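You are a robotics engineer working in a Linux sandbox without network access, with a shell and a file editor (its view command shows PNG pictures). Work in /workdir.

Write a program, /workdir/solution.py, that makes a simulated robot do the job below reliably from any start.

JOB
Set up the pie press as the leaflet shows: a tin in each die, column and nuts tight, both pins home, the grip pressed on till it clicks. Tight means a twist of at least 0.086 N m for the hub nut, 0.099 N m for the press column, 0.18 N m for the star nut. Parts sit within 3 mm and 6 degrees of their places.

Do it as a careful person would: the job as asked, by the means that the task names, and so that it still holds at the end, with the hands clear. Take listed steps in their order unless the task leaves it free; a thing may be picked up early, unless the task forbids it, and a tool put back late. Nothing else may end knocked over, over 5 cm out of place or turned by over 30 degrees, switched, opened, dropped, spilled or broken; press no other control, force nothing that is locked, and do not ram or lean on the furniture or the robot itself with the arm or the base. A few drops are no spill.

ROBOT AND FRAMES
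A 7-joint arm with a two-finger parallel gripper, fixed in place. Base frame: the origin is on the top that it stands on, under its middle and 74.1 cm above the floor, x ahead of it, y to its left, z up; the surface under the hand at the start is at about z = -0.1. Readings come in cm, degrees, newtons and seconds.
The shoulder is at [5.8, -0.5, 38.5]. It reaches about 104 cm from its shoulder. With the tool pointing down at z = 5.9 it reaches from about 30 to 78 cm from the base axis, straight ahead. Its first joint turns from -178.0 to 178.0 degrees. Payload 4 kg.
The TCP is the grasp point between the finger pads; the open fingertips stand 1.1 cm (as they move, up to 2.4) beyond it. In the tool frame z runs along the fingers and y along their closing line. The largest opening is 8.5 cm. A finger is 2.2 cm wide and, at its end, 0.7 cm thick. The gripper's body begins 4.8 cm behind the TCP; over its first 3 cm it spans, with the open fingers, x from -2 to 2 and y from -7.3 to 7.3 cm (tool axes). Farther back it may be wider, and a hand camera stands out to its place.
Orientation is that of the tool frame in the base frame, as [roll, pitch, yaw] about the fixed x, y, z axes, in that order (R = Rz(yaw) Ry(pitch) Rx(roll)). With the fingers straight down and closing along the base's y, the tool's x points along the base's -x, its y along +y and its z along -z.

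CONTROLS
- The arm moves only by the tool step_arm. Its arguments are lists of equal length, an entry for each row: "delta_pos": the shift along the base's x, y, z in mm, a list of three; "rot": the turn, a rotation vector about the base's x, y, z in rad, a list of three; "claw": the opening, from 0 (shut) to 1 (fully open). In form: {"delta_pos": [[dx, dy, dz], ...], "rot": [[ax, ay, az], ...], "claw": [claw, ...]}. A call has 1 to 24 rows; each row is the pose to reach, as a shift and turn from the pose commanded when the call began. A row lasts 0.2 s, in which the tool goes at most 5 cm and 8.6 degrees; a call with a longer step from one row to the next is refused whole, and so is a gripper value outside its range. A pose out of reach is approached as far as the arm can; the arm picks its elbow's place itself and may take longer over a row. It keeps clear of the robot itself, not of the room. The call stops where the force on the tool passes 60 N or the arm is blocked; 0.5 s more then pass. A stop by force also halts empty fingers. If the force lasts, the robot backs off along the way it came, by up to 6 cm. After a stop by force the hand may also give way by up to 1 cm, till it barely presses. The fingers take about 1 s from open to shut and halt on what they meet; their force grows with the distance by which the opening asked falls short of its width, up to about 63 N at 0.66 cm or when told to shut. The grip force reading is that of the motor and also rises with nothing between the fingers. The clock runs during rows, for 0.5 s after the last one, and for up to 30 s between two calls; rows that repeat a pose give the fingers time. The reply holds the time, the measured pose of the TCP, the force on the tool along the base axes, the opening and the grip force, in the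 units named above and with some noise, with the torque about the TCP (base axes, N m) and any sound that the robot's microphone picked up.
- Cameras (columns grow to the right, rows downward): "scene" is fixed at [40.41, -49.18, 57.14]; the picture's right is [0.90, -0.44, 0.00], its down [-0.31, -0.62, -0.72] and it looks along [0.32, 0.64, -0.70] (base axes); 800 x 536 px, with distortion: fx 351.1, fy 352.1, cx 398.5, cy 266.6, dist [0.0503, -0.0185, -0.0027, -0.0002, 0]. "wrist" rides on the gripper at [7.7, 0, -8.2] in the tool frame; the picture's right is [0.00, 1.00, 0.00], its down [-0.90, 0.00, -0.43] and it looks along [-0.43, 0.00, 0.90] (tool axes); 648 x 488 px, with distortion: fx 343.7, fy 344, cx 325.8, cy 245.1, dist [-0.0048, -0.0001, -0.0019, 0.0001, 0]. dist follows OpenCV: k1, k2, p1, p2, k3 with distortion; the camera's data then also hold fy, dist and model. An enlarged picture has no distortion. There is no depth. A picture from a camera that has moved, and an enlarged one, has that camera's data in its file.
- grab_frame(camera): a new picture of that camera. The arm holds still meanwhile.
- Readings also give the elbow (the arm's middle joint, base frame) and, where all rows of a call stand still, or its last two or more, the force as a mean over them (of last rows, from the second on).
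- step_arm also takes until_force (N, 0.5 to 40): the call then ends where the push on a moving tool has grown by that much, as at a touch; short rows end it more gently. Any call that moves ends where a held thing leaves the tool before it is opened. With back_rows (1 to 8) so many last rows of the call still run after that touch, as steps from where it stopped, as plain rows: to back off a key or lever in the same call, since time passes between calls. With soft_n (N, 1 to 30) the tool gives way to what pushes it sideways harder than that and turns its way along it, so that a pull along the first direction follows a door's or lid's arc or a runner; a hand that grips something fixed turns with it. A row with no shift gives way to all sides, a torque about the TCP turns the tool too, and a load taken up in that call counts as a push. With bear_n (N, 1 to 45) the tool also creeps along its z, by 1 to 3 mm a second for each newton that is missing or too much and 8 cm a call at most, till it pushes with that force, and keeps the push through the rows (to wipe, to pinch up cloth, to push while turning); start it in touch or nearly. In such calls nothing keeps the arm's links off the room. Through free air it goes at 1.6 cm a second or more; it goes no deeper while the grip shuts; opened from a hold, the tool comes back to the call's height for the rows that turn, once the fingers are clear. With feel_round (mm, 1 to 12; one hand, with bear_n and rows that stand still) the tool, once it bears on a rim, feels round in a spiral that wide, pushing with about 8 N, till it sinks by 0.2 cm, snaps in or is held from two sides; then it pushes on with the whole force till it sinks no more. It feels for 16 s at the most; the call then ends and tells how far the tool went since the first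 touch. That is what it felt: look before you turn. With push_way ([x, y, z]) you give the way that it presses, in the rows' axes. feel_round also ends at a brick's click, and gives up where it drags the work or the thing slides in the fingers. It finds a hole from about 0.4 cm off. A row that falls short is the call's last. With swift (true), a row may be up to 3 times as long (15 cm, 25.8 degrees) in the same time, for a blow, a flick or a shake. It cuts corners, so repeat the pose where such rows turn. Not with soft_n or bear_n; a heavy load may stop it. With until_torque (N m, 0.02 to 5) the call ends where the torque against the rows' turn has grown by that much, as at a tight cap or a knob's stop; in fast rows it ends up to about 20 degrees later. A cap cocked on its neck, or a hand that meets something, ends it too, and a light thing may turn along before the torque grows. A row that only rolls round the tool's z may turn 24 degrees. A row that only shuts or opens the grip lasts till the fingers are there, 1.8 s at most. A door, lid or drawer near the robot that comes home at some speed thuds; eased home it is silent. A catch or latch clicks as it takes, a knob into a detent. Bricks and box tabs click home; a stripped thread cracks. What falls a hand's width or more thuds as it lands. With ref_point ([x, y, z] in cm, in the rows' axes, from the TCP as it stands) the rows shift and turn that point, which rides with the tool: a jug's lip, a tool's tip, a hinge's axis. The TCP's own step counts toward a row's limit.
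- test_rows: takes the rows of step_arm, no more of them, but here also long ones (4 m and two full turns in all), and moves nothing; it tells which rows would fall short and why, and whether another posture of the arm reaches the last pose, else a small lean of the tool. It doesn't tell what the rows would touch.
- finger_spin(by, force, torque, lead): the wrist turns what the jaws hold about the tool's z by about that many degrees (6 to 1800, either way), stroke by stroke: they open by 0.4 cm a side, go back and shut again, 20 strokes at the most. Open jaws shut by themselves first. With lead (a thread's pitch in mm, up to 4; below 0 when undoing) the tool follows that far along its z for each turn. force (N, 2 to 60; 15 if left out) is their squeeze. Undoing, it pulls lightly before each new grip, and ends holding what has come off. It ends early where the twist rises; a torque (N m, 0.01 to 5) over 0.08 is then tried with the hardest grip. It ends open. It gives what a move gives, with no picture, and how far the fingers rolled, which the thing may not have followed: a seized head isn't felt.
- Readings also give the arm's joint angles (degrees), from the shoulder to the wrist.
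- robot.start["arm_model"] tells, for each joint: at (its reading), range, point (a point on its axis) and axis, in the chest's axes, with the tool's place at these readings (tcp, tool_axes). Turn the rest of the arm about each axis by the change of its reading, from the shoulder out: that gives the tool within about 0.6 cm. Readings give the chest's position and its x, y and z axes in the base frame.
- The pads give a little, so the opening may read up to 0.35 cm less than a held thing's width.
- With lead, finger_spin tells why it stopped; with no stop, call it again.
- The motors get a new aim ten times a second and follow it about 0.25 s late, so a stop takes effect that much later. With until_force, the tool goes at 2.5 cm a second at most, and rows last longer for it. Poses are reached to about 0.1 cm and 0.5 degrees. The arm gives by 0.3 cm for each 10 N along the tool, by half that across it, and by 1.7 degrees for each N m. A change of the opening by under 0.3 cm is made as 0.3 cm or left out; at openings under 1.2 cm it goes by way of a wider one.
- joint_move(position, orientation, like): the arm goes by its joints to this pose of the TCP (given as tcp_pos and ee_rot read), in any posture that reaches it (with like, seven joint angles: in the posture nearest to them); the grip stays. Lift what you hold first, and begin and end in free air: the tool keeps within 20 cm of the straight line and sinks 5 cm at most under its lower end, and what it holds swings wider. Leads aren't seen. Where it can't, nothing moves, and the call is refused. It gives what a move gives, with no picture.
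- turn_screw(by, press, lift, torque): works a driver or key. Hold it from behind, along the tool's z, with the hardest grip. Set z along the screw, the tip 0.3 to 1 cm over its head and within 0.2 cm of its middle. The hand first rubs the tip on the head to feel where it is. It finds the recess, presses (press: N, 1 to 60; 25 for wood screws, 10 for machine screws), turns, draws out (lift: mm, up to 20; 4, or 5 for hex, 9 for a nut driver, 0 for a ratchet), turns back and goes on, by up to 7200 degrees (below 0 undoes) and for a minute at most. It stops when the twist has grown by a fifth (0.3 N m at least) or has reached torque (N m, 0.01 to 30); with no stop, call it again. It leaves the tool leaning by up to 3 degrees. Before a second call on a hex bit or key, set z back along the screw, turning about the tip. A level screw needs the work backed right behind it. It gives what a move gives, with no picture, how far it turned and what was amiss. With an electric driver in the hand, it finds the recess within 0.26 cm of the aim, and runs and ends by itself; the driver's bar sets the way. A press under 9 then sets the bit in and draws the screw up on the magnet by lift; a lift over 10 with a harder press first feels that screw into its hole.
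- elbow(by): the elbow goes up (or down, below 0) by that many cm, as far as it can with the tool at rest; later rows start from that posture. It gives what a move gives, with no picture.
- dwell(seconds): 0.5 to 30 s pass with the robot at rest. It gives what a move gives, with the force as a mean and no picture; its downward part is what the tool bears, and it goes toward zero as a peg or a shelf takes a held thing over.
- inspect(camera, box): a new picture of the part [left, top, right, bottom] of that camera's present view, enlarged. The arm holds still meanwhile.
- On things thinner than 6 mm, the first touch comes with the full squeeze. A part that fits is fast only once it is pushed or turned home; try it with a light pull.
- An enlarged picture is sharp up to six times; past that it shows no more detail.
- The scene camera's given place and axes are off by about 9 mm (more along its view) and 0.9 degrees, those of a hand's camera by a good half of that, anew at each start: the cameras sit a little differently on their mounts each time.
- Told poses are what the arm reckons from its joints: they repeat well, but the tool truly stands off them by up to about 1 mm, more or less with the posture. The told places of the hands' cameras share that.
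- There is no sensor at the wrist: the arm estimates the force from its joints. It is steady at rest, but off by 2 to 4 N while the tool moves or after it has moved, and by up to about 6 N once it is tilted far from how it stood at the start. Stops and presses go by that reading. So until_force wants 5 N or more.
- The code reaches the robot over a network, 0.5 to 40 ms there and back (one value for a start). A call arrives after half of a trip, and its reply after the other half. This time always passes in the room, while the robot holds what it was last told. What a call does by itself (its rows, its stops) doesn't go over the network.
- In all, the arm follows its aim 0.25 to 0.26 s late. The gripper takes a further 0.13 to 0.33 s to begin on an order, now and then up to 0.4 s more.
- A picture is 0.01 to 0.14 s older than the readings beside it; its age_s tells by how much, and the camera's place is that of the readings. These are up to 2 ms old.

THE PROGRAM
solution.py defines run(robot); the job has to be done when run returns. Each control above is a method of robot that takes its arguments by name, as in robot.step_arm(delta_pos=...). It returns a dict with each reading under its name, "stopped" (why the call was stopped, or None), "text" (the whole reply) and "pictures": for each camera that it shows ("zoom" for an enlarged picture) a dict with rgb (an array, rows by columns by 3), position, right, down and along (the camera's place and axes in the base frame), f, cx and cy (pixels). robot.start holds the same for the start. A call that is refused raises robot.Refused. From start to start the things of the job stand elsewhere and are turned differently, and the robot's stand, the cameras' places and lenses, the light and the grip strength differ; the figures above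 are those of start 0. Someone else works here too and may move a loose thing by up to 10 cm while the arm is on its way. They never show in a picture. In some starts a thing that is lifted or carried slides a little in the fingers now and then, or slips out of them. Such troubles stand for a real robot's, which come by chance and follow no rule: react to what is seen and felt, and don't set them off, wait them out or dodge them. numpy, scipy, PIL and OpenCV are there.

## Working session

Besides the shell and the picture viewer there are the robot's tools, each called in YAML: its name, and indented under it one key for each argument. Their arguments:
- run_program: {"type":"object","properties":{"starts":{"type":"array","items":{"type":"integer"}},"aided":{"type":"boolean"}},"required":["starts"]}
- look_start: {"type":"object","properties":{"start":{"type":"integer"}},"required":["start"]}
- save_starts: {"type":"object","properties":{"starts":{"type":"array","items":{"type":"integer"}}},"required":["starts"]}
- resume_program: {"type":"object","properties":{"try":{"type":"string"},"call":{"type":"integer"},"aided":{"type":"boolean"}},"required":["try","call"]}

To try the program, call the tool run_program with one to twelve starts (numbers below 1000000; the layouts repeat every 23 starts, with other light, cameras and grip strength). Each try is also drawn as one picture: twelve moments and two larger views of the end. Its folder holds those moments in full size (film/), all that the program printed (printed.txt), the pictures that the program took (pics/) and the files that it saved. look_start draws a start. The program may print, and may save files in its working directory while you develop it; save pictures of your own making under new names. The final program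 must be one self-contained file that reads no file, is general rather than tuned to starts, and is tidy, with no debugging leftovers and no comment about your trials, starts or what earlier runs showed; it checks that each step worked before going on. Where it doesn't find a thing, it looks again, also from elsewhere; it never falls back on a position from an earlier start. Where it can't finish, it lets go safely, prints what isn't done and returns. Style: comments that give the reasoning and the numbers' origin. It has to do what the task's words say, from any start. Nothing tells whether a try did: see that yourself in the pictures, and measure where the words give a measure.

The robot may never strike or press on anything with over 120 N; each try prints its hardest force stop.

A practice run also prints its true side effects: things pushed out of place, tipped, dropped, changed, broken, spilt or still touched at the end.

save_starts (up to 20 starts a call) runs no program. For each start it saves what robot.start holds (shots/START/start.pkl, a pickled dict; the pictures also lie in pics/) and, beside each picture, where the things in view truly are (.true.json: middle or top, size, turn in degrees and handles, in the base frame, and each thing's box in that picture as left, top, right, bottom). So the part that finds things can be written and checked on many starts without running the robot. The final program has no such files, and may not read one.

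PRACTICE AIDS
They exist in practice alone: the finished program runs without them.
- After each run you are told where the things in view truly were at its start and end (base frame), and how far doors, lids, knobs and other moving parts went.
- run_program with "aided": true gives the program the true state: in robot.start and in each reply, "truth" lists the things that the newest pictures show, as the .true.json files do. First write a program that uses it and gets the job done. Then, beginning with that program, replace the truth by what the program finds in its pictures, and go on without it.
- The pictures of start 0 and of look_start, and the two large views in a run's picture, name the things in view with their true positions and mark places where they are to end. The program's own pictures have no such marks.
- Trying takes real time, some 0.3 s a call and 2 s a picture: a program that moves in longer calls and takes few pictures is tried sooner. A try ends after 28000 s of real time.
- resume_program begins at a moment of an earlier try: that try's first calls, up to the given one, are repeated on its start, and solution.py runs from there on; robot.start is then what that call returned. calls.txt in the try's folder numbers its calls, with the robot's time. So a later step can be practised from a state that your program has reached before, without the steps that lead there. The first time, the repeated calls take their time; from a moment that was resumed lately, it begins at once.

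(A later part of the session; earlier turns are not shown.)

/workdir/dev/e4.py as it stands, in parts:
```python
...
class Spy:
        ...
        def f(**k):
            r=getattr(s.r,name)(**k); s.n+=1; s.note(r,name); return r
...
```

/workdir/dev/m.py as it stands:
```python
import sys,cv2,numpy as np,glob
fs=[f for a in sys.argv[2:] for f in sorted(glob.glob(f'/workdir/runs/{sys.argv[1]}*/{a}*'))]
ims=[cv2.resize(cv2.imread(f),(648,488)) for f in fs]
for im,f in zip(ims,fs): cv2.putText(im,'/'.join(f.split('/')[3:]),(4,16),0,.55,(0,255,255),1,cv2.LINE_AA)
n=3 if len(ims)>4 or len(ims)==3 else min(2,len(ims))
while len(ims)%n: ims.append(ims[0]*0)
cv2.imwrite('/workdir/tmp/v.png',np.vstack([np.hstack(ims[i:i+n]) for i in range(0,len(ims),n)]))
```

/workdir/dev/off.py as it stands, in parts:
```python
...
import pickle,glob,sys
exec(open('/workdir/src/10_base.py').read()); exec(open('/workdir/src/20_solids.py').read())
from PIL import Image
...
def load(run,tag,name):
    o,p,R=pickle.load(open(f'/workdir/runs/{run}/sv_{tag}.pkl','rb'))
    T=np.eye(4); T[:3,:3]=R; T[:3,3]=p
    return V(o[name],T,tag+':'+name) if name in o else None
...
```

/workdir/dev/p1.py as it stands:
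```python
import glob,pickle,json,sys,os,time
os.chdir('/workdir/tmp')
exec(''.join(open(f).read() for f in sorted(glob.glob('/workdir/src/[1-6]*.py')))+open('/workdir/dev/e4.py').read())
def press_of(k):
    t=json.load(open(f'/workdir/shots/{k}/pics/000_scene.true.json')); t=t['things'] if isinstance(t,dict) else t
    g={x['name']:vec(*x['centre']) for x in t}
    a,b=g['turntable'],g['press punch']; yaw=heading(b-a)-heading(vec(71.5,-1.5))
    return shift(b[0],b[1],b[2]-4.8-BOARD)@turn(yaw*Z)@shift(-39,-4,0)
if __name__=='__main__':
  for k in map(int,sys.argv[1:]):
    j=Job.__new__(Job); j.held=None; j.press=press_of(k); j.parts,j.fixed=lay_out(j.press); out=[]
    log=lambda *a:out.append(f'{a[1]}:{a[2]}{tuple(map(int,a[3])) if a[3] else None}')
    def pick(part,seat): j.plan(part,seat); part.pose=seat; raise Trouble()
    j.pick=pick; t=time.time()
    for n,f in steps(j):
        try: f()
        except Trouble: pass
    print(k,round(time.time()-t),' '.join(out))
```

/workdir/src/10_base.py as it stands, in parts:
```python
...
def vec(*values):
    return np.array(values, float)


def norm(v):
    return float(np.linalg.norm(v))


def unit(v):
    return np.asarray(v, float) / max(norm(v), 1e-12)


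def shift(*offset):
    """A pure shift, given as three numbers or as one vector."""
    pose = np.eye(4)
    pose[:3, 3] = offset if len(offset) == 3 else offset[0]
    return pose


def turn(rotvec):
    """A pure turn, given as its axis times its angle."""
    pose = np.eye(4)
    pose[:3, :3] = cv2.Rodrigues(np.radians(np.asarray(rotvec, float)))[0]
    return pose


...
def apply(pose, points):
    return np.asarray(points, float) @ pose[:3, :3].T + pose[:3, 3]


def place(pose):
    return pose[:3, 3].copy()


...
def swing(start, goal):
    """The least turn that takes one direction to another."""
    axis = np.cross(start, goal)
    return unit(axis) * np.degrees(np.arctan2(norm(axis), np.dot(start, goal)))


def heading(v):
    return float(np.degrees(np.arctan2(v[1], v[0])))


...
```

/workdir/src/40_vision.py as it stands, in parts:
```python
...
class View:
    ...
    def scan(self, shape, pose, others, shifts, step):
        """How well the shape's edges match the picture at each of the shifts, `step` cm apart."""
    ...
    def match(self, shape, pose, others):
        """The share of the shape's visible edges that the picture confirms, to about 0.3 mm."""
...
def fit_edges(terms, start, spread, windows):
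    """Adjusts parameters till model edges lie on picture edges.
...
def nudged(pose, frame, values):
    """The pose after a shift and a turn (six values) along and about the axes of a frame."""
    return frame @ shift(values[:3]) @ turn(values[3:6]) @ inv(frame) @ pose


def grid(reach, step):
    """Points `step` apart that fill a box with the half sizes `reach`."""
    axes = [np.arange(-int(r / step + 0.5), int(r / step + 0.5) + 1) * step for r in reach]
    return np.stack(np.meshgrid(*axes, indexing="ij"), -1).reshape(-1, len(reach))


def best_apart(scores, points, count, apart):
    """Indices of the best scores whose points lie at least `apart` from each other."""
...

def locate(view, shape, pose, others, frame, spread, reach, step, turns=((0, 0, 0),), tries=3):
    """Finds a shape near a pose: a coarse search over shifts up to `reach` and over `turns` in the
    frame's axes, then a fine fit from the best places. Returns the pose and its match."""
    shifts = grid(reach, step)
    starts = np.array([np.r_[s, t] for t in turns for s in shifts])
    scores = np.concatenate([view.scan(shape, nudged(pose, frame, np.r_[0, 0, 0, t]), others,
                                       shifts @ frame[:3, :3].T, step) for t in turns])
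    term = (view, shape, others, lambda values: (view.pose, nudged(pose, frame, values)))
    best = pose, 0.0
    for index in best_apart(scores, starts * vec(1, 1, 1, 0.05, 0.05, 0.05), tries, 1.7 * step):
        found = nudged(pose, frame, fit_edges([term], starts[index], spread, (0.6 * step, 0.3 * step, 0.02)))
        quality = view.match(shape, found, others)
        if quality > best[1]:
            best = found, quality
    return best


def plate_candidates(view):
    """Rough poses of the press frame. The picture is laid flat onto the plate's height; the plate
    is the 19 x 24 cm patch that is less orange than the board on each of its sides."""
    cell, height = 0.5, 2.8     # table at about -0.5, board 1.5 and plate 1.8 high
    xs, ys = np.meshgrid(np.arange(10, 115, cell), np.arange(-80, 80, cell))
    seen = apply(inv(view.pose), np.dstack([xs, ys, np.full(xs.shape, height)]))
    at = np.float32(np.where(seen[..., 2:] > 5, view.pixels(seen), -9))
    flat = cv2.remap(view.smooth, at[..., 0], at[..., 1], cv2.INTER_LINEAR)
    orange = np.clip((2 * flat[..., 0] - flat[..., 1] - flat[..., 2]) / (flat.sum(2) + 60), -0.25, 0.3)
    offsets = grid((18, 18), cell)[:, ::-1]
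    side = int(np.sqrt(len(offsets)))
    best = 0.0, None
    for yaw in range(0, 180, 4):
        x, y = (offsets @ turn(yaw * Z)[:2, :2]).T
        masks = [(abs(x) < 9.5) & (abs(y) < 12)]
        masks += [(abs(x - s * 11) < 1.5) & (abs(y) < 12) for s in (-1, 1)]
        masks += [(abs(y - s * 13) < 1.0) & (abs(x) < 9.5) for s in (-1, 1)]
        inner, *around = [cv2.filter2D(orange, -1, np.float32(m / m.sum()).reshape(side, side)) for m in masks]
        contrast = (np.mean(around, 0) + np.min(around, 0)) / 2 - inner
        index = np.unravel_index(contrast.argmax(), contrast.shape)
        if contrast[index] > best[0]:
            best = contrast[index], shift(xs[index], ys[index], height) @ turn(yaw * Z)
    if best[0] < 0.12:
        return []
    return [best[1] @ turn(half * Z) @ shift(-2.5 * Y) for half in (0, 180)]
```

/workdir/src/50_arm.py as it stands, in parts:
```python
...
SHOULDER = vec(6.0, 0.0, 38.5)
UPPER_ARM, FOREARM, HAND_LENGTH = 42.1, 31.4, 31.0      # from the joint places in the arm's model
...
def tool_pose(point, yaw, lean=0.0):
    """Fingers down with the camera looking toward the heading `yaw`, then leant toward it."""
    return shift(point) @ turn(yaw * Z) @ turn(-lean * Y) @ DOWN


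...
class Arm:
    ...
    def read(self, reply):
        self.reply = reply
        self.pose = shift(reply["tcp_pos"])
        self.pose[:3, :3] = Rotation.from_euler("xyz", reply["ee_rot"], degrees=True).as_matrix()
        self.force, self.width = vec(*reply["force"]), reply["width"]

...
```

```bash
cd /workdir && cat runs/019_start0/log.txt | grep -v "times; it has" | cut -c1-250; cat dev/e5.py; for r in 021 022 023; do cat runs/${r}_start2/log.txt | grep -v "times; it has" | cut -c1-250; done; nproc; free -g
```

```text
plan lever 1.73 [0, 90, 90]
 sight lever [-0.07 -0.12  0.    0.    0.    0.35] 0.76 truth d=[-0.05 -0.04  0.04] tilt 90 yaw 130.0
 grip 0.96 {'t': 752.0, 'force': [0.3, -1.3, 2.5], 'width': 0.99, 'grasp_force': 62.8} err [-0.02 -0.02 -0.03 -0.1  -0.    0.14] [-6.0, 52.4, -9.5, 104.1, 18.3, 24.9, 24.2]
 lift None [-0.9 -0.6 -0.5] 0.99
 inhand [ 0.05 -0.02 -0.15  0.34 -0.49 -0.64] 0.65 0.99 truth d=[-0.04 -0.01 -0.09] tilt 90 yaw 130.0
 offered err [-0.05  0.    0.03] [-0.17  0.11  0.06]
 push gap 0.159 dF [-0.9  0.3  2.2] {'stopped': 'stopped in row 6: the force on the tool changed ', 't': 761.8, 'force': [-1.6, -0.6, 2.6], 'width': 0.99, 'grasp_force': 63.1}
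0 [-0.02 -0.34  0.16  0.3   0.05  0.06]
 push gap 0.203 dF [-0.4  0.2  2.4] {'t': 763.2, 'force': [0.3, 0.1, 3.8], 'width': 0.99, 'grasp_force': 62.8}
 inhand [ 0.01  0.    0.25 -0.23  4.4   0.45] 0.69 0.99 truth d=[-0.05  0.01  0.12] tilt 89 yaw 130.0
 open {'t': 765.0, 'force': [-0.6, -0.2, 0.5], 'width': 1.61, 'grasp_force': 0.1}
 check lever [-0.01  8.48 12.12 -0.28  1.55 -0.48] 0.82 truth d=[-0.07  0.03 -0.06] tilt 91 yaw 130.0
 real 40
=== state lever t 767.1
plan star nut 2.02 [0, 180, 120]
 sight star nut [ 0.03 -0.25  0.    0.    0.    0.02] 0.76 
 grip 3.2 {'t': 777.7, 'force': [-1.8, -1.5, 1.6], 'width': 3.35, 'grasp_force': 61.1} err [ 0.01  0.    0.03  0.   -0.1   0.02] [38.3, 49.9, 15.0, 142.2, 46.2, -15.8, 56.9]
 lift None [-0.8 -1.  -0.9] 3.35
 inhand [-0.03  0.01 -0.02  0.03 -0.13  0.01] 0.74 3.35 truth d=[-0.05 -0.07 -0.  ] tilt 0 yaw 70.0
 target [-0.01  0.08  0.07] [0.59, 0.69]
 offered err [-0.05  0.03  0.06] [-0.15 -0.02 -0.08]
 push gap 0.764 dF [0.5 1.2 1.4] {'stopped': 'stopped in row 4: the force on the tool changed ', 't': 786.9, 'force': [-0.8, -0.1, 3.1], 'width': 3.35, 'grasp_force': 61.5}
 spin gap 0.494 {'t': 855.5, 'force': [-0.1, -1.3, 1.6], 'width': 4.93, 'grasp_force': 0.0, 'fingers rolled': 1010.0, 'strokes': 6} [9.1, 49.6, 54.2, 90.6, -44.2, 64.0, -163.2]
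 spin gap 0.324 {'t': 919.6, 'force': [-1.1, -0.9, 1.3], 'width': 4.99, 'grasp_force': 0.1, 'fingers rolled': 720.0, 'strokes': 5} [9.2, 49.8, 54.2, 90.5, -44.0, 63.6, -163.5]
 spin gap 0.235 {'stopped': 'the twist at the wrist rose to the torque asked ', 't': 976.1, 'force': [-1.1, -0.7, 1.8], 'width': 4.99, 'grasp_force': 0.0, 'fingers rolled': 425.0, 'strokes': 5} [-14.0, 40.3, 12.4, 90.0, -11.8, 51.0, -24.6]
 open {'t': 977.3, 'force': [-1.0, -0.7, 1.8], 'width': 3.81, 'grasp_force': 0.0}
 check star nut [  0.04  11.79  13.4    0.1    0.39 -59.85] 0.71 truth d=[-0.03 -0.13  0.08] tilt 0 yaw 70.0
 real 485
=== state star t 979.5
plan pivot pin 4.28 [-90, 180, 200]
 sight pivot pin [ 0.   -0.2  -0.06 -2.21  0.    0.  ] 0.93 
 grip 1.6 {'t': 992.9, 'force': [-0.7, -0.3, 2.5], 'width': 1.52, 'grasp_force': 44.5} err [0.02 0.04 0.01 0.1  0.   0.2 ] [7.1, 54.4, -23.6, 107.1, 44.0, 28.1, 70.7]
 lift None [-0.5 -0.5  1.3] 1.52
 inhand [ 0.02  0.04 -0.04 -0.   -0.05  0.32] 0.77 1.52 truth d=[-0.01 -0.04 -0.01] tilt 91 yaw -134.0
 offered err [-0.    0.04 -0.01] [-0.05 -0.26  0.19]
 push gap -0.016 dF [-3.9  3.9  1.2] {'t': 1002.2, 'force': [-8.0, 4.3, 1.8], 'width': 1.52, 'grasp_force': 46.0}
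 push gap -0.032 dF [ 1.8 -2.  -1.2] {'stopped': 'stopped in row 2: the force on the tool changed ', 't': 1003.4, 'force': [-6.2, 2.3, 0.6], 'width': 1.52, 'grasp_force': 45.2}
 open {'t': 1005.2, 'force': [-3.8, 1.2, 0.4], 'width': 2.2, 'grasp_force': 0.0}
 check pivot pin [-2.1   8.5  12.32 17.5  90.81 14.93] 0.93 truth d=[-0.12 -0.03 -0.05] tilt 93 yaw -132.0
 real 37
=== state pin t 1007.4
plan grip 0.63 [-90, 90, 90]
 sight grip [-0.06  0.    0.21  0.    0.11  0.  ] 0.82 
 grip 2.3 {'t': 1018.3, 'force': [-0.9, -1.0, 3.6], 'width': 2.33, 'grasp_force': 45.7} err [-0.07  0.04  0.05  0.1   0.1   0.1 ] [4.4, 51.3, -6.4, 109.5, 14.3, 19.9, 18.6]
 lift None [-1.6 -0.1 -0.1] 2.33
 inhand [-0.04  0.02 -0.06 -0.    0.17  0.04] 0.72 2.33 
 offered err [ 0.02 -0.01 -0.  ] [-0.26  0.07  0.24]
 push gap -0.117 dF [ 3.2  0.8 -0.6] {'t': 1026.8, 'force': [2.0, 1.2, 1.4], 'width': 2.33, 'grasp_force': 46.0, 'heard': 'snap'}
 push gap -0.141 dF [ 7.9  4.6 -2.1] {'t': 1027.7, 'force': [9.9, 5.8, -0.7], 'width': 2.33, 'grasp_force': 46.3}
 open {'t': 1030.0, 'force': [-0.5, -0.9, 1.1], 'width': 2.91, 'grasp_force': 0.0}
 check grip [-0.04  3.23 11.93 92.65  0.97 -1.45] 0.79 
 real 39
=== state grip t 1032.2
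def run(robot):
    arm=Arm(robot); arm.claw=0
    def probe(tag):
        z=arm.pose[2,3]; a=arm.aim; arm.move(*[shift(1.5*Z)@a]*2); log(tag,place(a),'rise',round(arm.pose[2,3]-z,2),arm.reply['joint angles'],arm.force,bool(arm.reply['stopped'])); arm.move(a)
    probe('a')
    for k in range(2): arm.slide(-1.5*X); probe('in')
    arm.slide(8*Z,pace=1); probe('up')
    b=bearing(place(arm.aim)); d=turn(b*Z)[:3,0]
    for k in range(5): arm.slide(2*d); probe('out')
    arm.slide(-8*d); arm.move(turn_about(place(arm.aim),-20*np.cross(Z,d))@arm.aim); arm.slide(6*d); probe('lean')
    for k in range(5): arm.slide(2*d); probe('out')
    arm.slide(-14*d); arm.open_to(6); arm.slide(8*Z)
    arm.move(tool_pose((80,-14,20),-190,-55))
    for x in(94,97,99,100.5): arm.move(tool_pose((x,-14,12),-189,-55)); probe('empty')
[ 84.27 -23.63   7.01] [-18.5, 80.6, -25.2, 32.0, 43.9, 52.2, 136.6]
[ 84.27 -23.63  27.01] (array([-15.44, -17.99,   0.  ]), -39.504911537295015)
[62.7   1.29 27.01] (array([-15.44, -17.99,   0.  ]), -39.504911537295015)
[62.7   1.29 12.32] (array([-15.44, -17.99,   0.  ]), -39.504911537295015)
[ 84.27 -23.63   9.87] [ 85.05 -23.84  12.23] [-18.4, 77.0, -25.8, 31.2, 43.0, 55.1, 138.0] {'t': 241.3, 'force': [3.7, -0.3, -0.3], 'width': 2.96, 'grasp_force': 0.1}
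[ 84.27 -23.63  12.72] [ 84.92 -23.83  14.85] [-18.5, 74.9, -26.2, 31.0, 42.4, 57.3, 139.0] {'t': 242.1, 'force': [2.0, 0.3, -2.1], 'width': 2.96, 'grasp_force': 0.1}
[ 84.27 -23.63  15.58] [ 84.93 -23.7   17.65] [-18.3, 73.2, -26.6, 29.8, 41.6, 60.1, 140.2] {'t': 242.8, 'force': [2.1, 1.3, -1.4], 'width': 2.96, 'grasp_force': 0.0}
[ 84.27 -23.63  18.44] [ 84.92 -23.74  20.53] [-18.0, 71.8, -27.0, 27.4, 40.8, 63.3, 141.9] {'t': 243.6, 'force': [2.6, 1.0, -1.8], 'width': 2.96, 'grasp_force': 0.1}
[ 84.27 -23.63  21.3 ] [ 84.93 -23.72  23.33] [-17.5, 70.8, -27.3, 24.2, 40.0, 66.9, 143.8] {'t': 244.3, 'force': [2.8, 0.0, -3.3], 'width': 2.96, 'grasp_force': 0.0}
[ 84.27 -23.63  24.15] [ 84.94 -23.85  26.27] [-16.6, 70.5, -27.5, 19.2, 39.3, 71.3, 146.4] {'t': 245.0, 'force': [4.3, 0.1, -1.0], 'width': 2.96, 'grasp_force': 0.1}
[ 84.27 -23.63  27.01] [ 84.97 -23.84  29.14] [-15.1, 71.2, -27.5, 11.7, 38.6, 76.8, 149.7] {'t': 245.8, 'force': [1.9, -1.8, -1.9], 'width': 2.96, 'grasp_force': 0.0}
[ 82.31 -21.36  27.01] [ 82.97 -21.42  28.92] [-17.9, 63.5, -29.9, 31.5, 42.2, 68.9, 140.2] {'t': 247.4, 'force': [3.2, 0.7, -0.8], 'width': 2.96, 'grasp_force': 0.0}
start [ 84.95 -23.82   5.82] [ 84.95 -23.82   5.82] [-18.3, 82.0, -24.8, 31.3, 44.5, 50.1, 135.8] {'t': 238.3, 'force': [4.1, 0.6, -1.1], 'width': 3.0, 'grasp_force': 30.0, 'arm_model': {'at': [38.96, 31.44, -11.57, 83.87, 6.52, 65.36, 128.27], 'rang
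up [ 84.95 -23.82   6.22] [ 84.83 -23.79   5.82] [-18.4, 81.9, -24.9, 31.4, 44.5, 50.2, 136.0] {'t': 239.5, 'force': [4.7, -0.4, -4.0], 'width': 3.0, 'grasp_force': 38.1}
up [ 84.95 -23.82   6.62] [ 84.83 -23.79   5.82] [-18.3, 82.0, -24.9, 31.3, 44.4, 50.3, 136.1] {'t': 240.3, 'force': [7.3, -1.6, -5.3], 'width': 3.0, 'grasp_force': 37.1}
up [ 84.95 -23.82   7.02] [ 84.82 -23.79   5.83] [-18.4, 81.9, -24.9, 31.5, 44.4, 50.2, 136.0] {'t': 241.0, 'force': [10.6, -2.4, -6.4], 'width': 3.0, 'grasp_force': 37.6}
up [ 84.95 -23.82   7.42] [ 84.81 -23.78   6.29] [-18.4, 81.5, -25.0, 31.6, 44.3, 50.5, 136.1] {'t': 241.7, 'force': [10.2, -2.6, -9.1], 'width': 3.0, 'grasp_force': 36.8}
up [ 84.95 -23.82   7.82] [ 84.82 -23.81   6.56] [-18.4, 81.3, -25.0, 31.7, 44.3, 50.7, 136.2] {'t': 242.5, 'force': [10.7, -2.9, -9.4], 'width': 3.0, 'grasp_force': 38.0}
up [ 84.95 -23.82   8.22] [ 84.53 -23.7    7.06] [-18.5, 80.8, -25.2, 31.7, 43.9, 51.9, 136.7] {'t': 243.2, 'force': [3.0, 0.2, -7.5], 'width': 3.0, 'grasp_force': 37.9}
up [ 84.95 -23.82   8.62] [ 84.4  -23.65   7.06] [-18.5, 80.7, -25.3, 31.7, 43.8, 52.1, 136.8] {'t': 243.9, 'force': [3.1, 0.4, -7.5], 'width': 3.0, 'grasp_force': 37.7}
up [ 84.95 -23.82   9.02] [ 84.28 -23.58   7.05] [-18.5, 80.6, -25.3, 31.9, 43.8, 52.3, 136.7] {'t': 244.7, 'force': [2.3, -0.1, -7.7], 'width': 3.0, 'grasp_force': 37.9}
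wait [ 84.95 -23.82   9.02] [ 84.29 -23.59   7.05] [-18.5, 80.6, -25.3, 31.9, 43.8, 52.3, 136.7] {'t': 247.2, 'force': [2.4, -0.2, -7.4], 'width': 3.0, 'grasp_force': 37.6}
up [ 83.78 -23.45   7.1 ] [ 83.78 -23.45   7.1 ] [-18.5, 80.4, -25.2, 31.8, 42.9, 53.5, 137.4] {'stopped': 'stopped in row 1: the arm was blocked; the comma', 't': 248.5, 'force': [3.2, -0.4, -4.0], 'width': 3.0, 'grasp_force': 37.8, 'stops so far': 
up [ 83.78 -23.45   9.1 ] [ 83.03 -23.19   7.22] [-18.6, 80.1, -25.5, 31.9, 42.4, 55.2, 138.1] {'t': 249.2, 'force': [4.5, 0.0, -5.7], 'width': 3.0, 'grasp_force': 37.8, 'stops so far': 1}
up [ 82.36 -22.92   7.36] [ 82.36 -22.92   7.36] [-18.6, 79.7, -25.4, 32.1, 41.5, 56.7, 138.8] {'stopped': 'stopped in row 1: the arm was blocked; the comma', 't': 250.4, 'force': [2.6, 0.1, -6.4], 'width': 3.0, 'grasp_force': 37.8, 'stops so far': 2
in [ 80.86 -22.92   7.36] [ 80.85 -22.98   7.45] [-20.1, 76.5, -24.5, 40.0, 42.4, 52.8, 135.6] {'t': 251.3, 'force': [2.5, 0.5, -4.8], 'width': 3.0, 'grasp_force': 37.9, 'stops so far': 2}
in [ 79.36 -22.92   7.36] [ 79.31 -22.95   7.32] [-21.0, 74.4, -23.9, 45.4, 42.9, 50.5, 133.7] {'t': 252.3, 'force': [1.9, 1.7, -6.8], 'width': 3.0, 'grasp_force': 37.7, 'stops so far': 2}
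in [ 77.86 -22.92   7.36] [ 77.78 -22.97   7.33] [-22.0, 72.2, -23.2, 51.0, 43.6, 47.8, 131.7] {'t': 253.2, 'force': [3.4, 0.5, -8.2], 'width': 3.0, 'grasp_force': 37.2, 'stops so far': 2}
a [ 77.78 -22.98   7.31] rise 1.54 [-22.1, 70.8, -23.5, 51.3, 43.2, 48.8, 132.1] [ 3.6  0.4 -7.7] False
in [ 76.28 -22.98   7.31] rise 1.45 [-22.9, 68.8, -22.8, 56.2, 43.8, 46.2, 130.3] [ 2.3  0.8 -6.6] False
in [ 74.78 -22.98   7.31] rise 1.5 [-23.6, 66.9, -21.9, 61.1, 44.4, 43.7, 128.4] [ 2.4 -0.1 -8.3] False
up [ 74.78 -22.98  15.31] rise 1.45 [-24.6, 60.7, -24.9, 59.6, 41.4, 51.2, 132.4] [ 3.7  0.3 -7.4] False
out [ 76.68 -23.61  15.31] rise 1.48 [-23.8, 63.5, -25.3, 52.9, 40.7, 54.3, 135.3] [ 3.7 -0.3 -7.6] False
out [ 78.57 -24.25  15.31] rise 1.52 [-22.8, 66.6, -25.7, 45.3, 39.8, 57.8, 138.4] [ 1.5  0.2 -7.3] False
out [ 80.47 -24.88  15.31] rise 0.34 [-21.4, 71.2, -26.0, 36.3, 38.9, 61.9, 141.9] [ 2.8 -0.4 -8.4] False
out [ 82.37 -25.52  15.31] rise -7.19 [-19.7, 81.0, -25.1, 27.1, 37.0, 65.1, 145.7] [ 2.   1.3 -6.9] True
out [ 81.6  -25.29   7.1 ] rise 0.05 [-15.1, 90.9, -24.7, 1.2, 34.2, 78.1, 155.0] [ 1.  -0.2 -5.4] False
lean [ 79.7  -24.66   7.1 ] rise 1.56 [-18.4, 66.5, -9.2, 65.8, 49.5, 23.5, 115.0] [ 3.3 -0.8 -7.2] False
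out [ 81.6  -25.29   7.1 ] rise 1.45 [-19.5, 69.1, -12.2, 59.8, 48.5, 27.1, 118.9] [ 3.2  0.2 -8.6] False
out [ 83.49 -25.93   7.1 ] rise -0.05 [-20.2, 73.1, -15.2, 52.8, 47.1, 31.4, 123.6] [ 3.2 -0.2 -9. ] False
out [ 85.39 -26.56   7.1 ] rise -0.11 [-20.4, 76.3, -17.8, 45.0, 45.6, 35.5, 128.3] [ 3.4 -1.2 -7.5] False
out [ 87.29 -27.2    7.1 ] rise -0.06 [-19.8, 81.3, -20.1, 35.0, 43.6, 40.5, 133.8] [ 3.9  0.2 -6.1] True
out [ 89.18 -27.83   7.1 ] rise -0.01 [-18.3, 86.4, -21.5, 23.5, 41.9, 45.5, 139.2] [ 3.7 -0.3 -7.4] True
empty [ 94. -14.  12.] rise 1.47 [-10.9, 71.7, -4.2, 59.4, -18.2, -6.3, 21.4] [ 3.   0.7 -2.2] False
empty [ 97. -14.  12.] rise 1.46 [-8.2, 75.5, 1.3, 48.9, -20.8, 0.7, 19.3] [ 4.   0.  -0.4] False
empty [ 99. -14.  12.] rise 1.61 [-6.6, 78.7, 6.1, 40.7, -22.3, 6.1, 16.4] [ 3.2 -0.7 -1.6] False
empty [100.5 -14.   12. ] rise 1.57 [-5.8, 81.6, 9.9, 33.8, -23.0, 10.4, 13.4] [ 4.6  0.1 -1.7] False
2
               total        used        free      shared  buff/cache   available
Mem:               3           0           3           0           0           3
Swap:              0           0           0
```

```bash
cd /workdir && python3 -c "
import pickle,json
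s=pickle.load(open('shots/1/start.pkl','rb'))
for k,v in s.items():
    if k!='pictures': print(k,':',v)
t=json.load(open('shots/1/pics/000_scene.true.json'))
print(json.dumps(t)[:900])
"
```

```text
stopped : None
text : t: 0.0
tcp_pos: [34.55, 41.24, 26.8]
ee_rot: [180.0, 0.0, -180.0]
force: [0.0, 0.0, 0.0]
torque: [0.0, 0.0, 0.0]
width: 8.53
grasp_force: 0.1
joint angles: [50.0, 33.7, -8.2, 87.0, 5.2, 59.8, 120.4]
elbow: [21.41, 17.48, 73.58]
chest position: [-0.0, 0.01, 38.47]
chest axes: [[1.0, 0.0, 0.0], [0.0, 1.0, 0.0], [0.0, 0.0, 1.0]]
t : 0.0
tcp_pos : [34.55, 41.24, 26.8]
ee_rot : [180.0, 0.0, -180.0]
force : [0.0, 0.0, 0.0]
torque : [0.0, 0.0, 0.0]
width : 8.53
grasp_force : 0.1
joint angles : [50.0, 33.7, -8.2, 87.0, 5.2, 59.8, 120.4]
elbow : [21.41, 17.48, 73.58]
chest position : [-0.0, 0.01, 38.47]
chest axes : [[1.0, 0.0, 0.0], [0.0, 1.0, 0.0], [0.0, 0.0, 1.0]]
arm_model : {'at': [50.02, 33.67, -8.24, 86.95, 5.25, 59.76, 120.45], 'range': [[-175.0, 175.0], [-126.0, 126.0], [-175.0, 175.0], [2.0, 145.0], [-175.0, 175.0], [-117.0, 117.0], [-175.0, 175.0]], 'point': [[6.0, 0.0, -12.83], [6.41, -0.35, 0.0], [14.39, 8.18, 17.51], [21.36, 17.47, 35.07], [29.95, 33.34, 24.63], [34.57, 41.24, 19.29], [34.55, 41.25, 2.54]], 'axis': [[0.0, 0.0, 1.0], [-0.7663, 0.6425, 0.0], [-0.3562, -0.4248, -0.8323], [-0.835, 0.5445, 0.0794], [-0.4378, -0.7448, 0.5036], [-0.862, 0.5069, 0.0004], [0.0003, -0.0002, 1.0]], 'slides': [False, False, False, False, False, False, False], 'tcp': [34.54, 41.25, -11.66], 'tool_axes': [[-1.0, 0.0002, 0.0003], [0.0002, 1.0, 0.0002], [-0.0003, 0.0002, -1.0]]}
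{"time_s": 0.0, "things": [{"name": "thrust washer", "centre": [73.1, -12.1, 1.6], "size": [4.0, 4.0, 0.3], "yaw": 142.0, "tilt": 0, "foot_top_z": [1.5, 1.8], "box": [558, 186, 573, 197]}, {"name": "turntable", "centre": [84.4, -22.8, 3.2], "size": [17.0, 17.0, 3.5], "yaw": 142.0, "tilt": 0, "foot_top_z": [1.5, 5.0], "box": [534, 133, 594, 175]}, {"name": "index pin", "centre": [59.2, 19.7, 3.0], "size": [1.6, 1.6, 4.2], "yaw": 142.0, "tilt": 0, "foot_top_z": [0.9, 5.1], "box": [513, 270, 521, 279]}, {"name": "pie die", "centre": [100.6, -12.6, 2.0], "size": [5.9, 5.8, 2.7], "yaw": 142.0, "tilt": 0, "foot_top_z": [0.7, 3.4], "box": [492, 127, 513, 144]}, {"name": "pie tin", "centre": [39.5, 35.9, 1.8], "size": [5.1, 4.8, 2.2], "yaw": 142.0, "tilt": 0, "foot_top_z": [0.7, 2.9], "box": [509, 374, 537, 403]}, {"name": "pie die", "centre": [93.5, -7.1, 2.0], "size": [5.9, 5.8, 2.7], "yaw": 1
```

```bash
cd /workdir && for s in 5 6 9; do echo == $s; cat runs/020_start$s/log.txt | grep -v "times; it has" | cut -c1-260 | tail -22; done; tail -12 runs/020_start6/calls.txt | cut -c1-200
```

```text
== 5
 grip 1.6 {'t': 466.3, 'force': [0.3, -0.7, 0.9], 'width': 1.61, 'grasp_force': 20.8} err [-0.01  0.05  0.07 -0.1   0.3  -0.2 ] [9.0, 64.1, -24.9, 72.3, 29.3, 49.7, 70.2]
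 lift None [-0.3 -0.7 -0.1] 1.61
 inhand [-0.01  0.04  0.08 -0.1   0.21 -0.  ] 0.73 1.61 truth d=[0.03 0.02 0.03] tilt 0 yaw 130.0
 target [0.05 0.03 0.01] [0.93]
 offered err [ 0.05 -0.02 -0.05] [ 0.09  0.12 -0.1 ]
 push gap -0.179 dF [ 0.4 -0.6  3. ] {'t': 473.9, 'force': [-1.0, -1.4, 3.5], 'width': 1.61, 'grasp_force': 20.7}
 open {'t': 475.0, 'force': [-0.5, -1.0, 1.0], 'width': 2.17, 'grasp_force': 0.0}
  !moved 124 index pin [ 4.88 -4.98  1.09] 0 130.0
 check index pin [  4.91  -5.03  -1.08  -0.01   0.03 -10.  ] 0.84 truth d=[-0.02  0.05  0.07] tilt 0 yaw 130.0
 real 21
=== state index t 477.2
plan die 1 2.31 [10, 160, 100]
  !moved 128 pie die [-20.26  -0.47  -0.41] 0 140.0
 sight die 1 [-0.28  0.04  0.    0.    0.    0.  ] 0.14 truth d=[-3.98  3.99 -0.  ] tilt 0 yaw 140.0
lution.py", line 930, in pick
    s.travel(part.pose@G@shift(-(over+2)*Z)); s.sight(part)
                                              ~~~~~~~^^^^^^
  File "solution.py", line 924, in sight
    if q<.45: raise Trouble('not seen')
              ^^^^^^^^^^^^^^^^^^^^^^^^^
<run_path>.Trouble: not seen

== 6
 sight die 3 [-0.02  0.17  0.    0.    0.   -3.24] 0.58 truth d=[-0.14 -0.08  0.01] tilt 0 yaw 141.0
 grip 5.75 {'t': 561.3, 'force': [0.7, -0.6, 2.1], 'width': 5.83, 'grasp_force': 76.6} err [ 0.01  0.03 -0.04 -0.03  0.1   0.1 ] [-11.0, 87.9, -35.1, 28.8, 55.7, 36.5, 150.3]
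 lift None [ 0.7 -1.2 -0.9] 5.36
TRAVEL t: 563.2
tcp_pos: [93.73, -8.72, 7.5]
ee_rot: [179.9, 34.9, 167.7]
force: [0.6, 0.8, 0.8]
torque: [-0.14, 0.21, -0.08]
width: 5.07
grasp_force: 0.1
joint angles: [-11.5, 84.5, -35.4, 30.6, 54.9, 38.5, 150.5]
elbow: [46.89, -8.99, 42.9]
joints allow a turn about the tool's z of: [350.0, -20.0]
chest position: [-0.01, -0.01, 38.49]
chest axes: [[1.0, 0.0, 0.0], [0.0, 1.0, 0.0], [0.0, 0.0, 1.0]]
stopped in row 1: the held thing left the tool; the commanded pose is now the measured one
^^^^^^
  File "solution.py", line 895, in travel
    if st or norm(place(s.arm.pose)-place(goal))>.3: log('TRAVEL',s.arm.reply['text']); raise Trouble('travel')
                                                                                        ^^^^^^^^^^^^^^^^^^^^^^^
<run_path>.Trouble: travel

== 9
 grip 5.75 {'t': 526.2, 'force': [-0.1, 0.3, 0.7], 'width': 5.83, 'grasp_force': 46.8} err [ 0.03  0.    0.03 -0.18  0.1   0.07] [-9.0, 84.6, -32.8, 24.8, 39.5, 60.5, 158.3]
 lift None [ 0.8 -0.5 -0.3] 5.83
 inhand [-0.05  0.01  0.1   0.19 -0.   -0.05] 0.78 5.83 truth d=[ 0.04 -0.06  0.02] tilt 0 yaw 101.0
 target [-0.12 -0.06 -0.01] [0.84]
 offered err [-0.02 -0.02 -0.06] [ 0.06 -0.08  0.12]
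 push gap -0.149 dF [1.  0.8 3. ] {'t': 534.3, 'force': [1.6, 0.7, 2.6], 'width': 5.83, 'grasp_force': 47.2}
 open {'t': 535.7, 'force': [-0.3, 0.4, 1.2], 'width': 6.37, 'grasp_force': 0.0}
  !moved 156 pie die [-5.3   0.1   1.75] 1 101.0
 check die 2 [ -5.32   0.09   0.37  -0.15  -1.13 -40.01] 0.79 truth d=[ 0.04 -0.01  0.03] tilt 1 yaw 101.0
 real 34
=== state die2 t 537.9
plan die 3 7.07 [30, 210, 140]
  !moved 160 pie die [-20.71 -13.13  -0.45] 0 137.0
 sight die 3 [ 0.31 -0.13  0.    0.    0.   -0.  ] 0.16 truth d=[ 8.98 -0.49 -0.05] tilt 0 yaw 137.0
lution.py", line 930, in pick
    s.travel(part.pose@G@shift(-(over+2)*Z)); s.sight(part)
                                              ~~~~~~~^^^^^^
  File "solution.py", line 924, in sight
    if q<.45: raise Trouble('not seen')
              ^^^^^^^^^^^^^^^^^^^^^^^^^
<run_path>.Trouble: not seen

158 547.7 s step_arm
159 553.0 s step_arm
160 556.1 s step_arm
161 556.2 s inspect
162 557.6 s step_arm
163 559.3 s step_arm
164 561.3 s step_arm
165 562.6 s step_arm
166 563.2 s step_arm
167 565.7 s dwell
168 565.7 s inspect
169 565.8 s inspect
```

```bash
cd /workdir && ls runs/020_start6/pics | tail -8; python3 - <<'E'
import cv2,glob,numpy as np
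fs=sorted(glob.glob('/workdir/runs/020_start6/pics/*.png'))[-2:]+sorted(glob.glob('/workdir/runs/020_start6/o*sdie3.jpg'))
print(fs,[cv2.imread(f).shape for f in fs])
ims=[cv2.resize(cv2.imread(f),(700,520)) for f in fs]
cv2.imwrite('/workdir/tmp/v.png',np.hstack(ims))
E
```

```text
180_zoom.json
180_zoom.png
184_zoom.json
184_zoom.png
191_zoom.json
191_zoom.png
192_zoom.json
192_zoom.png
['/workdir/runs/020_start6/pics/191_zoom.png', '/workdir/runs/020_start6/pics/192_zoom.png', '/workdir/runs/020_start6/o033_sdie3.jpg'] [(488, 648, 3), (538, 800, 3), (488, 648, 3)]
```

View /workdir/tmp/v.png

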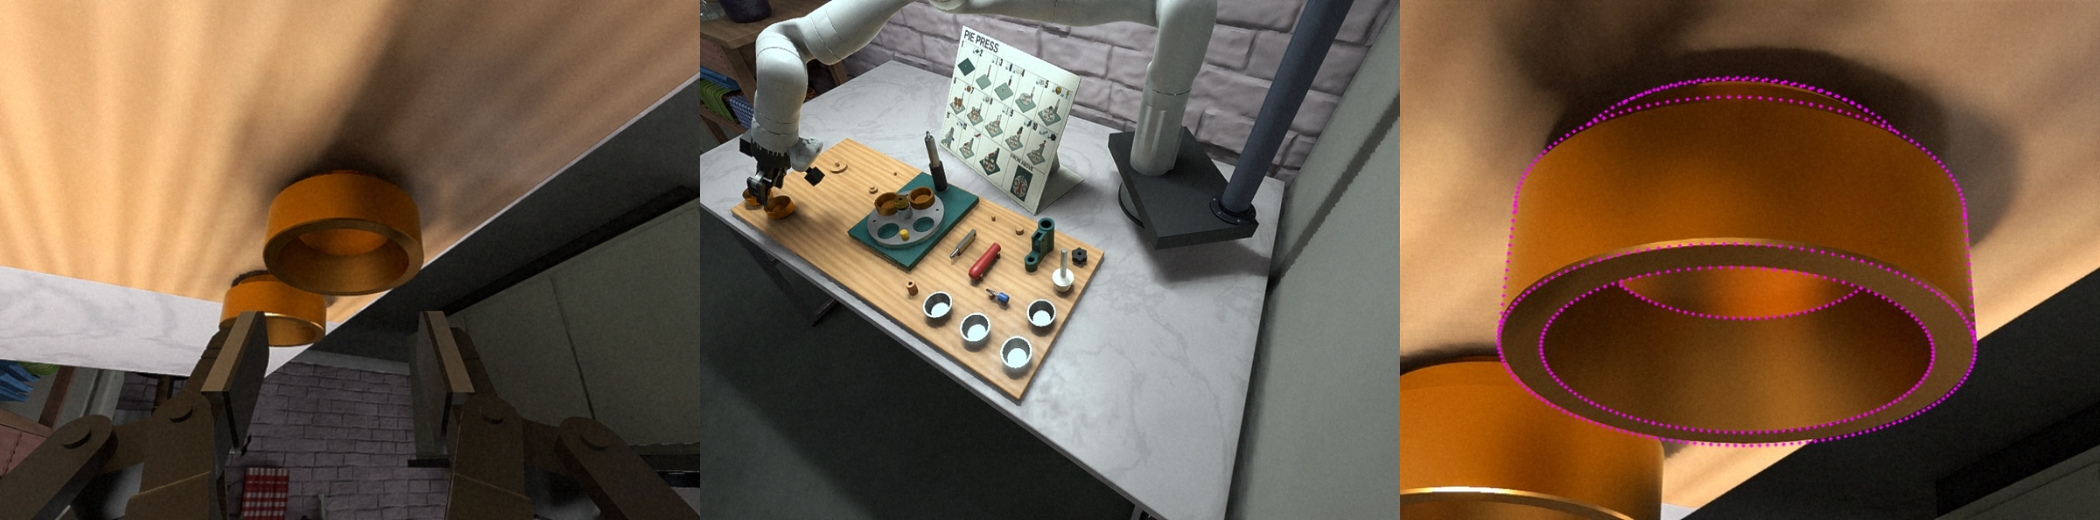

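```bash
cd /workdir && cat > tmp/a.py <<'E'
exec(open('/workdir/dev/p1.py').read().split("if __name__")[0])
def load(r,z,lean,sw,m):
    rw=r-31*np.sin(np.radians(lean)); zw=z+31*np.cos(np.radians(lean))-38.5; s=np.hypot(rw,zw)
    if s>73.4: return 999
    a=np.arccos((s*s+42.1**2-31.4**2)/(2*s*42.1)); d=vec(rw,0,zw)/s; up=vec(-d[2],0,d[0]); sw=np.radians(sw)
    e=42.1*(np.cos(a)*d+np.sin(a)*(np.cos(sw)*up+np.sin(sw)*Y)); c=unit(e[:2])[0]
    return int(2*norm(e[:2])+c*(2*rw+1.03*r+m*(r+1)))
for k in list(range(23))+[26]:
    if k==3: continue
    P=press_of(k); s=pickle.load(open(f'/workdir/shots/{k}/start.pkl','rb'))
    rad=lambda p:norm((apply(P,p)-SHOULDER)[:2])
    t=rad((-32.5,5.5,0)); d=rad((-39,-12.5,0))
    print(k,np.int32(s['tcp_pos']),int(s['joint angles'][6]),'sp',round(rad((0,0,0))),'star',round(rad((39,11.5,0)),1),'tt',round(t,1),[load(t-1.1,P[2,3]+2.5,l,sw,.6) for l in(40,50,60) for sw in(0,70)],'die',round(d,1),[load(d-1,P[2,3]+1,l,60,.1) for l in(50,60,70)])
E
python3 tmp/a.py
```

```text
0 [54  5 31] 145 sp 58 star 25.9 tt 83.4 [339, 320, 332, 306, 327, 297] die 97.2 [999, 327, 320]
1 [34 41 26] 120 sp 56 star 24.8 tt 81.6 [332, 310, 325, 298, 320, 288] die 95.4 [329, 319, 312]
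2 [40 36 30] 128 sp 58 star 26.5 tt 83.1 [338, 318, 331, 305, 326, 296] die 97.1 [999, 326, 320]
4 [ 53 -24  28] -135 sp 59 star 28.3 tt 83.5 [339, 320, 332, 307, 327, 297] die 97.7 [999, 329, 322]
5 [52  2 32] 143 sp 58 star 28.3 tt 82.0 [334, 312, 326, 299, 322, 290] die 96.4 [333, 323, 316]
6 [45 33 27] 135 sp 57 star 25.6 tt 82.9 [337, 317, 330, 304, 325, 294] die 96.7 [999, 325, 318]
7 [ 36 -34  30] -129 sp 56 star 24.2 tt 81.4 [331, 309, 324, 296, 319, 287] die 95.2 [327, 317, 311]
8 [51 18 25] 137 sp 56 star 25.3 tt 81.2 [330, 308, 323, 295, 318, 286] die 95.1 [327, 317, 311]
9 [45 30 27] 135 sp 56 star 24.8 tt 80.9 [329, 306, 322, 294, 317, 285] die 94.8 [326, 316, 309]
10 [45  1 34] 141 sp 58 star 26.7 tt 82.7 [336, 316, 329, 303, 324, 293] die 96.8 [999, 325, 318]
11 [47 20 28] 136 sp 58 star 27.0 tt 83.5 [339, 320, 332, 307, 327, 297] die 97.5 [999, 328, 321]
12 [ 45 -24  36] -137 sp 59 star 27.4 tt 83.8 [341, 322, 334, 309, 329, 299] die 97.9 [999, 330, 323]
13 [39 38 30] 127 sp 57 star 25.7 tt 82.8 [337, 317, 330, 304, 325, 294] die 96.7 [999, 325, 318]
14 [53 -8 35] -149 sp 56 star 25.0 tt 80.8 [329, 306, 321, 293, 317, 284] die 94.7 [326, 316, 309]
15 [46 -2 32] 144 sp 57 star 26.3 tt 82.3 [335, 314, 328, 301, 323, 292] die 96.3 [333, 323, 316]
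16 [51 27 26] 139 sp 56 star 24.3 tt 81.7 [332, 311, 325, 298, 320, 288] die 95.4 [329, 319, 312]
17 [49 22 31] 137 sp 58 star 27.6 tt 83.0 [338, 317, 330, 304, 325, 295] die 97.1 [999, 327, 320]
18 [39 39 30] 133 sp 56 star 25.4 tt 81.2 [331, 308, 324, 296, 319, 286] die 95.2 [328, 318, 311]
19 [ 53 -10  27] -143 sp 57 star 27.3 tt 81.7 [333, 311, 326, 298, 321, 289] die 96.0 [331, 321, 315]
20 [33 27 33] 132 sp 56 star 25.3 tt 81.3 [331, 308, 324, 296, 319, 287] die 95.2 [328, 318, 311]
21 [56 -9 31] -145 sp 59 star 27.5 tt 83.5 [340, 320, 332, 307, 327, 298] die 97.6 [999, 329, 322]
22 [ 38 -29  29] -134 sp 55 star 24.4 tt 80.8 [329, 306, 322, 293, 317, 284] die 94.6 [325, 315, 309]
26 [ 40 -36  32] -130 sp 56 star 25.3 tt 81.0 [330, 307, 322, 294, 318, 285] die 94.9 [327, 317, 310]
```

```bash
cd /workdir && cp -r src tmp/src_v1 && python3 - <<'E'
import re
def sub(path, old, new, n=1):
    s=open(path).read(); assert s.count(old)>=1,(path,old); open(path,'w').write(s.replace(old,new))
sub('src/10_base.py','import cv2\nimport numpy as np\nfrom scipy.spatial','from collections import namedtuple\n\nimport cv2\nimport numpy as np\nfrom scipy.optimize import least_squares\nfrom scipy.spatial')
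open('src/10_base.py','a').write('''

def level(pose):
    """The pose with its z turned upright."""
    return shift(place(pose)) @ turn(heading(pose[:3, 0]) * Z)
''')
s=open('src/40_vision.py').read()
a=s.index('def locate('); b=s.index('def plate_candidates')
s=s[:a]+'''# How far a thing may be off the pose where it is looked for: a coarse search covers shifts up to
# `reach`, `step` apart, and the `turns`; `spread` is for the fine fit, as in fit_edges.
Leeway = namedtuple("Leeway", "spread reach step turns", defaults=[[(0, 0, 0)]])


def locate(view, shape, pose, others, frame, leeway):
    """Finds a shape near a pose, with the leeway given in the frame's axes: a coarse search, then
    a fine fit from the three best places. Returns the pose and its match."""
    spread, reach, step, turns = leeway
    shifts = grid(reach, step)
    starts = np.vstack([np.c_[shifts, np.tile(t, (len(shifts), 1))] for t in turns])
    scores = np.concatenate([view.scan(shape, nudged(pose, frame, np.r_[0, 0, 0, t]), others,
                                       shifts @ frame[:3, :3].T, step) for t in turns])
    term = (view, shape, others, lambda values: (view.pose, nudged(pose, frame, values)))
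    best = pose, 0.0
    for index in best_apart(scores, starts * vec(1, 1, 1, 0.05, 0.05, 0.05), 3, 1.7 * step):
        found = nudged(pose, frame, fit_edges([term], starts[index], spread, (0.6 * step, 0.3 * step, 0.02)))
        quality = view.match(shape, found, others)
        if quality > best[1]:
            best = found, quality
    return best


'''+s[b:]
open('src/40_vision.py','w').write(s)
E
cat > tmp/a.py <<'E'
import glob
exec(''.join(open(f).read() for f in sorted(glob.glob('/workdir/src/[1-6]*.py'))))
def ik(pose,sw):
    w=place(pose)-HAND_LENGTH*pose[:3,2]-SHOULDER; s=norm(w)
    a=np.degrees(np.arccos((s*s+UPPER_ARM**2-FOREARM**2)/(2*s*UPPER_ARM)))
    up=apply(turn(-sw*unit(w))@turn(-a*unit(np.cross(Z,w))),UPPER_ARM*unit(w))
    F=np.eye(4); q=[]
    for l in(up,w-up,pose[:3,2]):
        l=l@F[:3,:3]; q+=[heading(l),norm(swing(Z,l))]; F=F@turn(q[-2]*Z)@turn(q[-1]*Y)
    q.append(heading(-pose[:3,0]@F[:3,:3]))
    return np.round(vec(*q)*[1,1,-1,1,-1,1,-1]),up+SHOULDER
print(ik(tool_pose((34.55,41.24,26.8),0),-5))
print(ik(tool_pose((55,5,37),-90),20))
E
python3 tmp/a.py; python3 - <<'E'
import cv2,glob,numpy as np
fs=sorted(glob.glob('/workdir/runs/020_start1/o*.jpg')); print([f.split('/')[-1][1:-4] for f in fs][-22:])
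E
python3 dev/m.py 020_start1 'o*slever' 'o*hlever' 'o*clever' 'o*cpivot' 'o*sgrip' 'o*hgrip'
```

```text
(array([ 50.,  33.,  -8.,  87.,   5.,  60., 120.]), array([20.91965936, 17.7894107 , 73.61909212]))
(array([ 27.,  30.,  36.,  78., -18.,  77.,  99.]), array([24.7341572 ,  9.66204354, 74.94291795]))
['056_ctin4', '057_spunch', '058_hpunch', '059_tpunch', '060_cpunch', '061_shead', '062_hhead', '063_thead', '064_chead', '065_slever', '066_hlever', '067_clever', '068_sstarnut', '069_hstarnut', '070_tstarnut', '071_cstarnut', '072_spivotpin', '073_hpivotpin', '074_cpivotpin', '075_sgrip', '076_hgrip', '077_cgrip']
```

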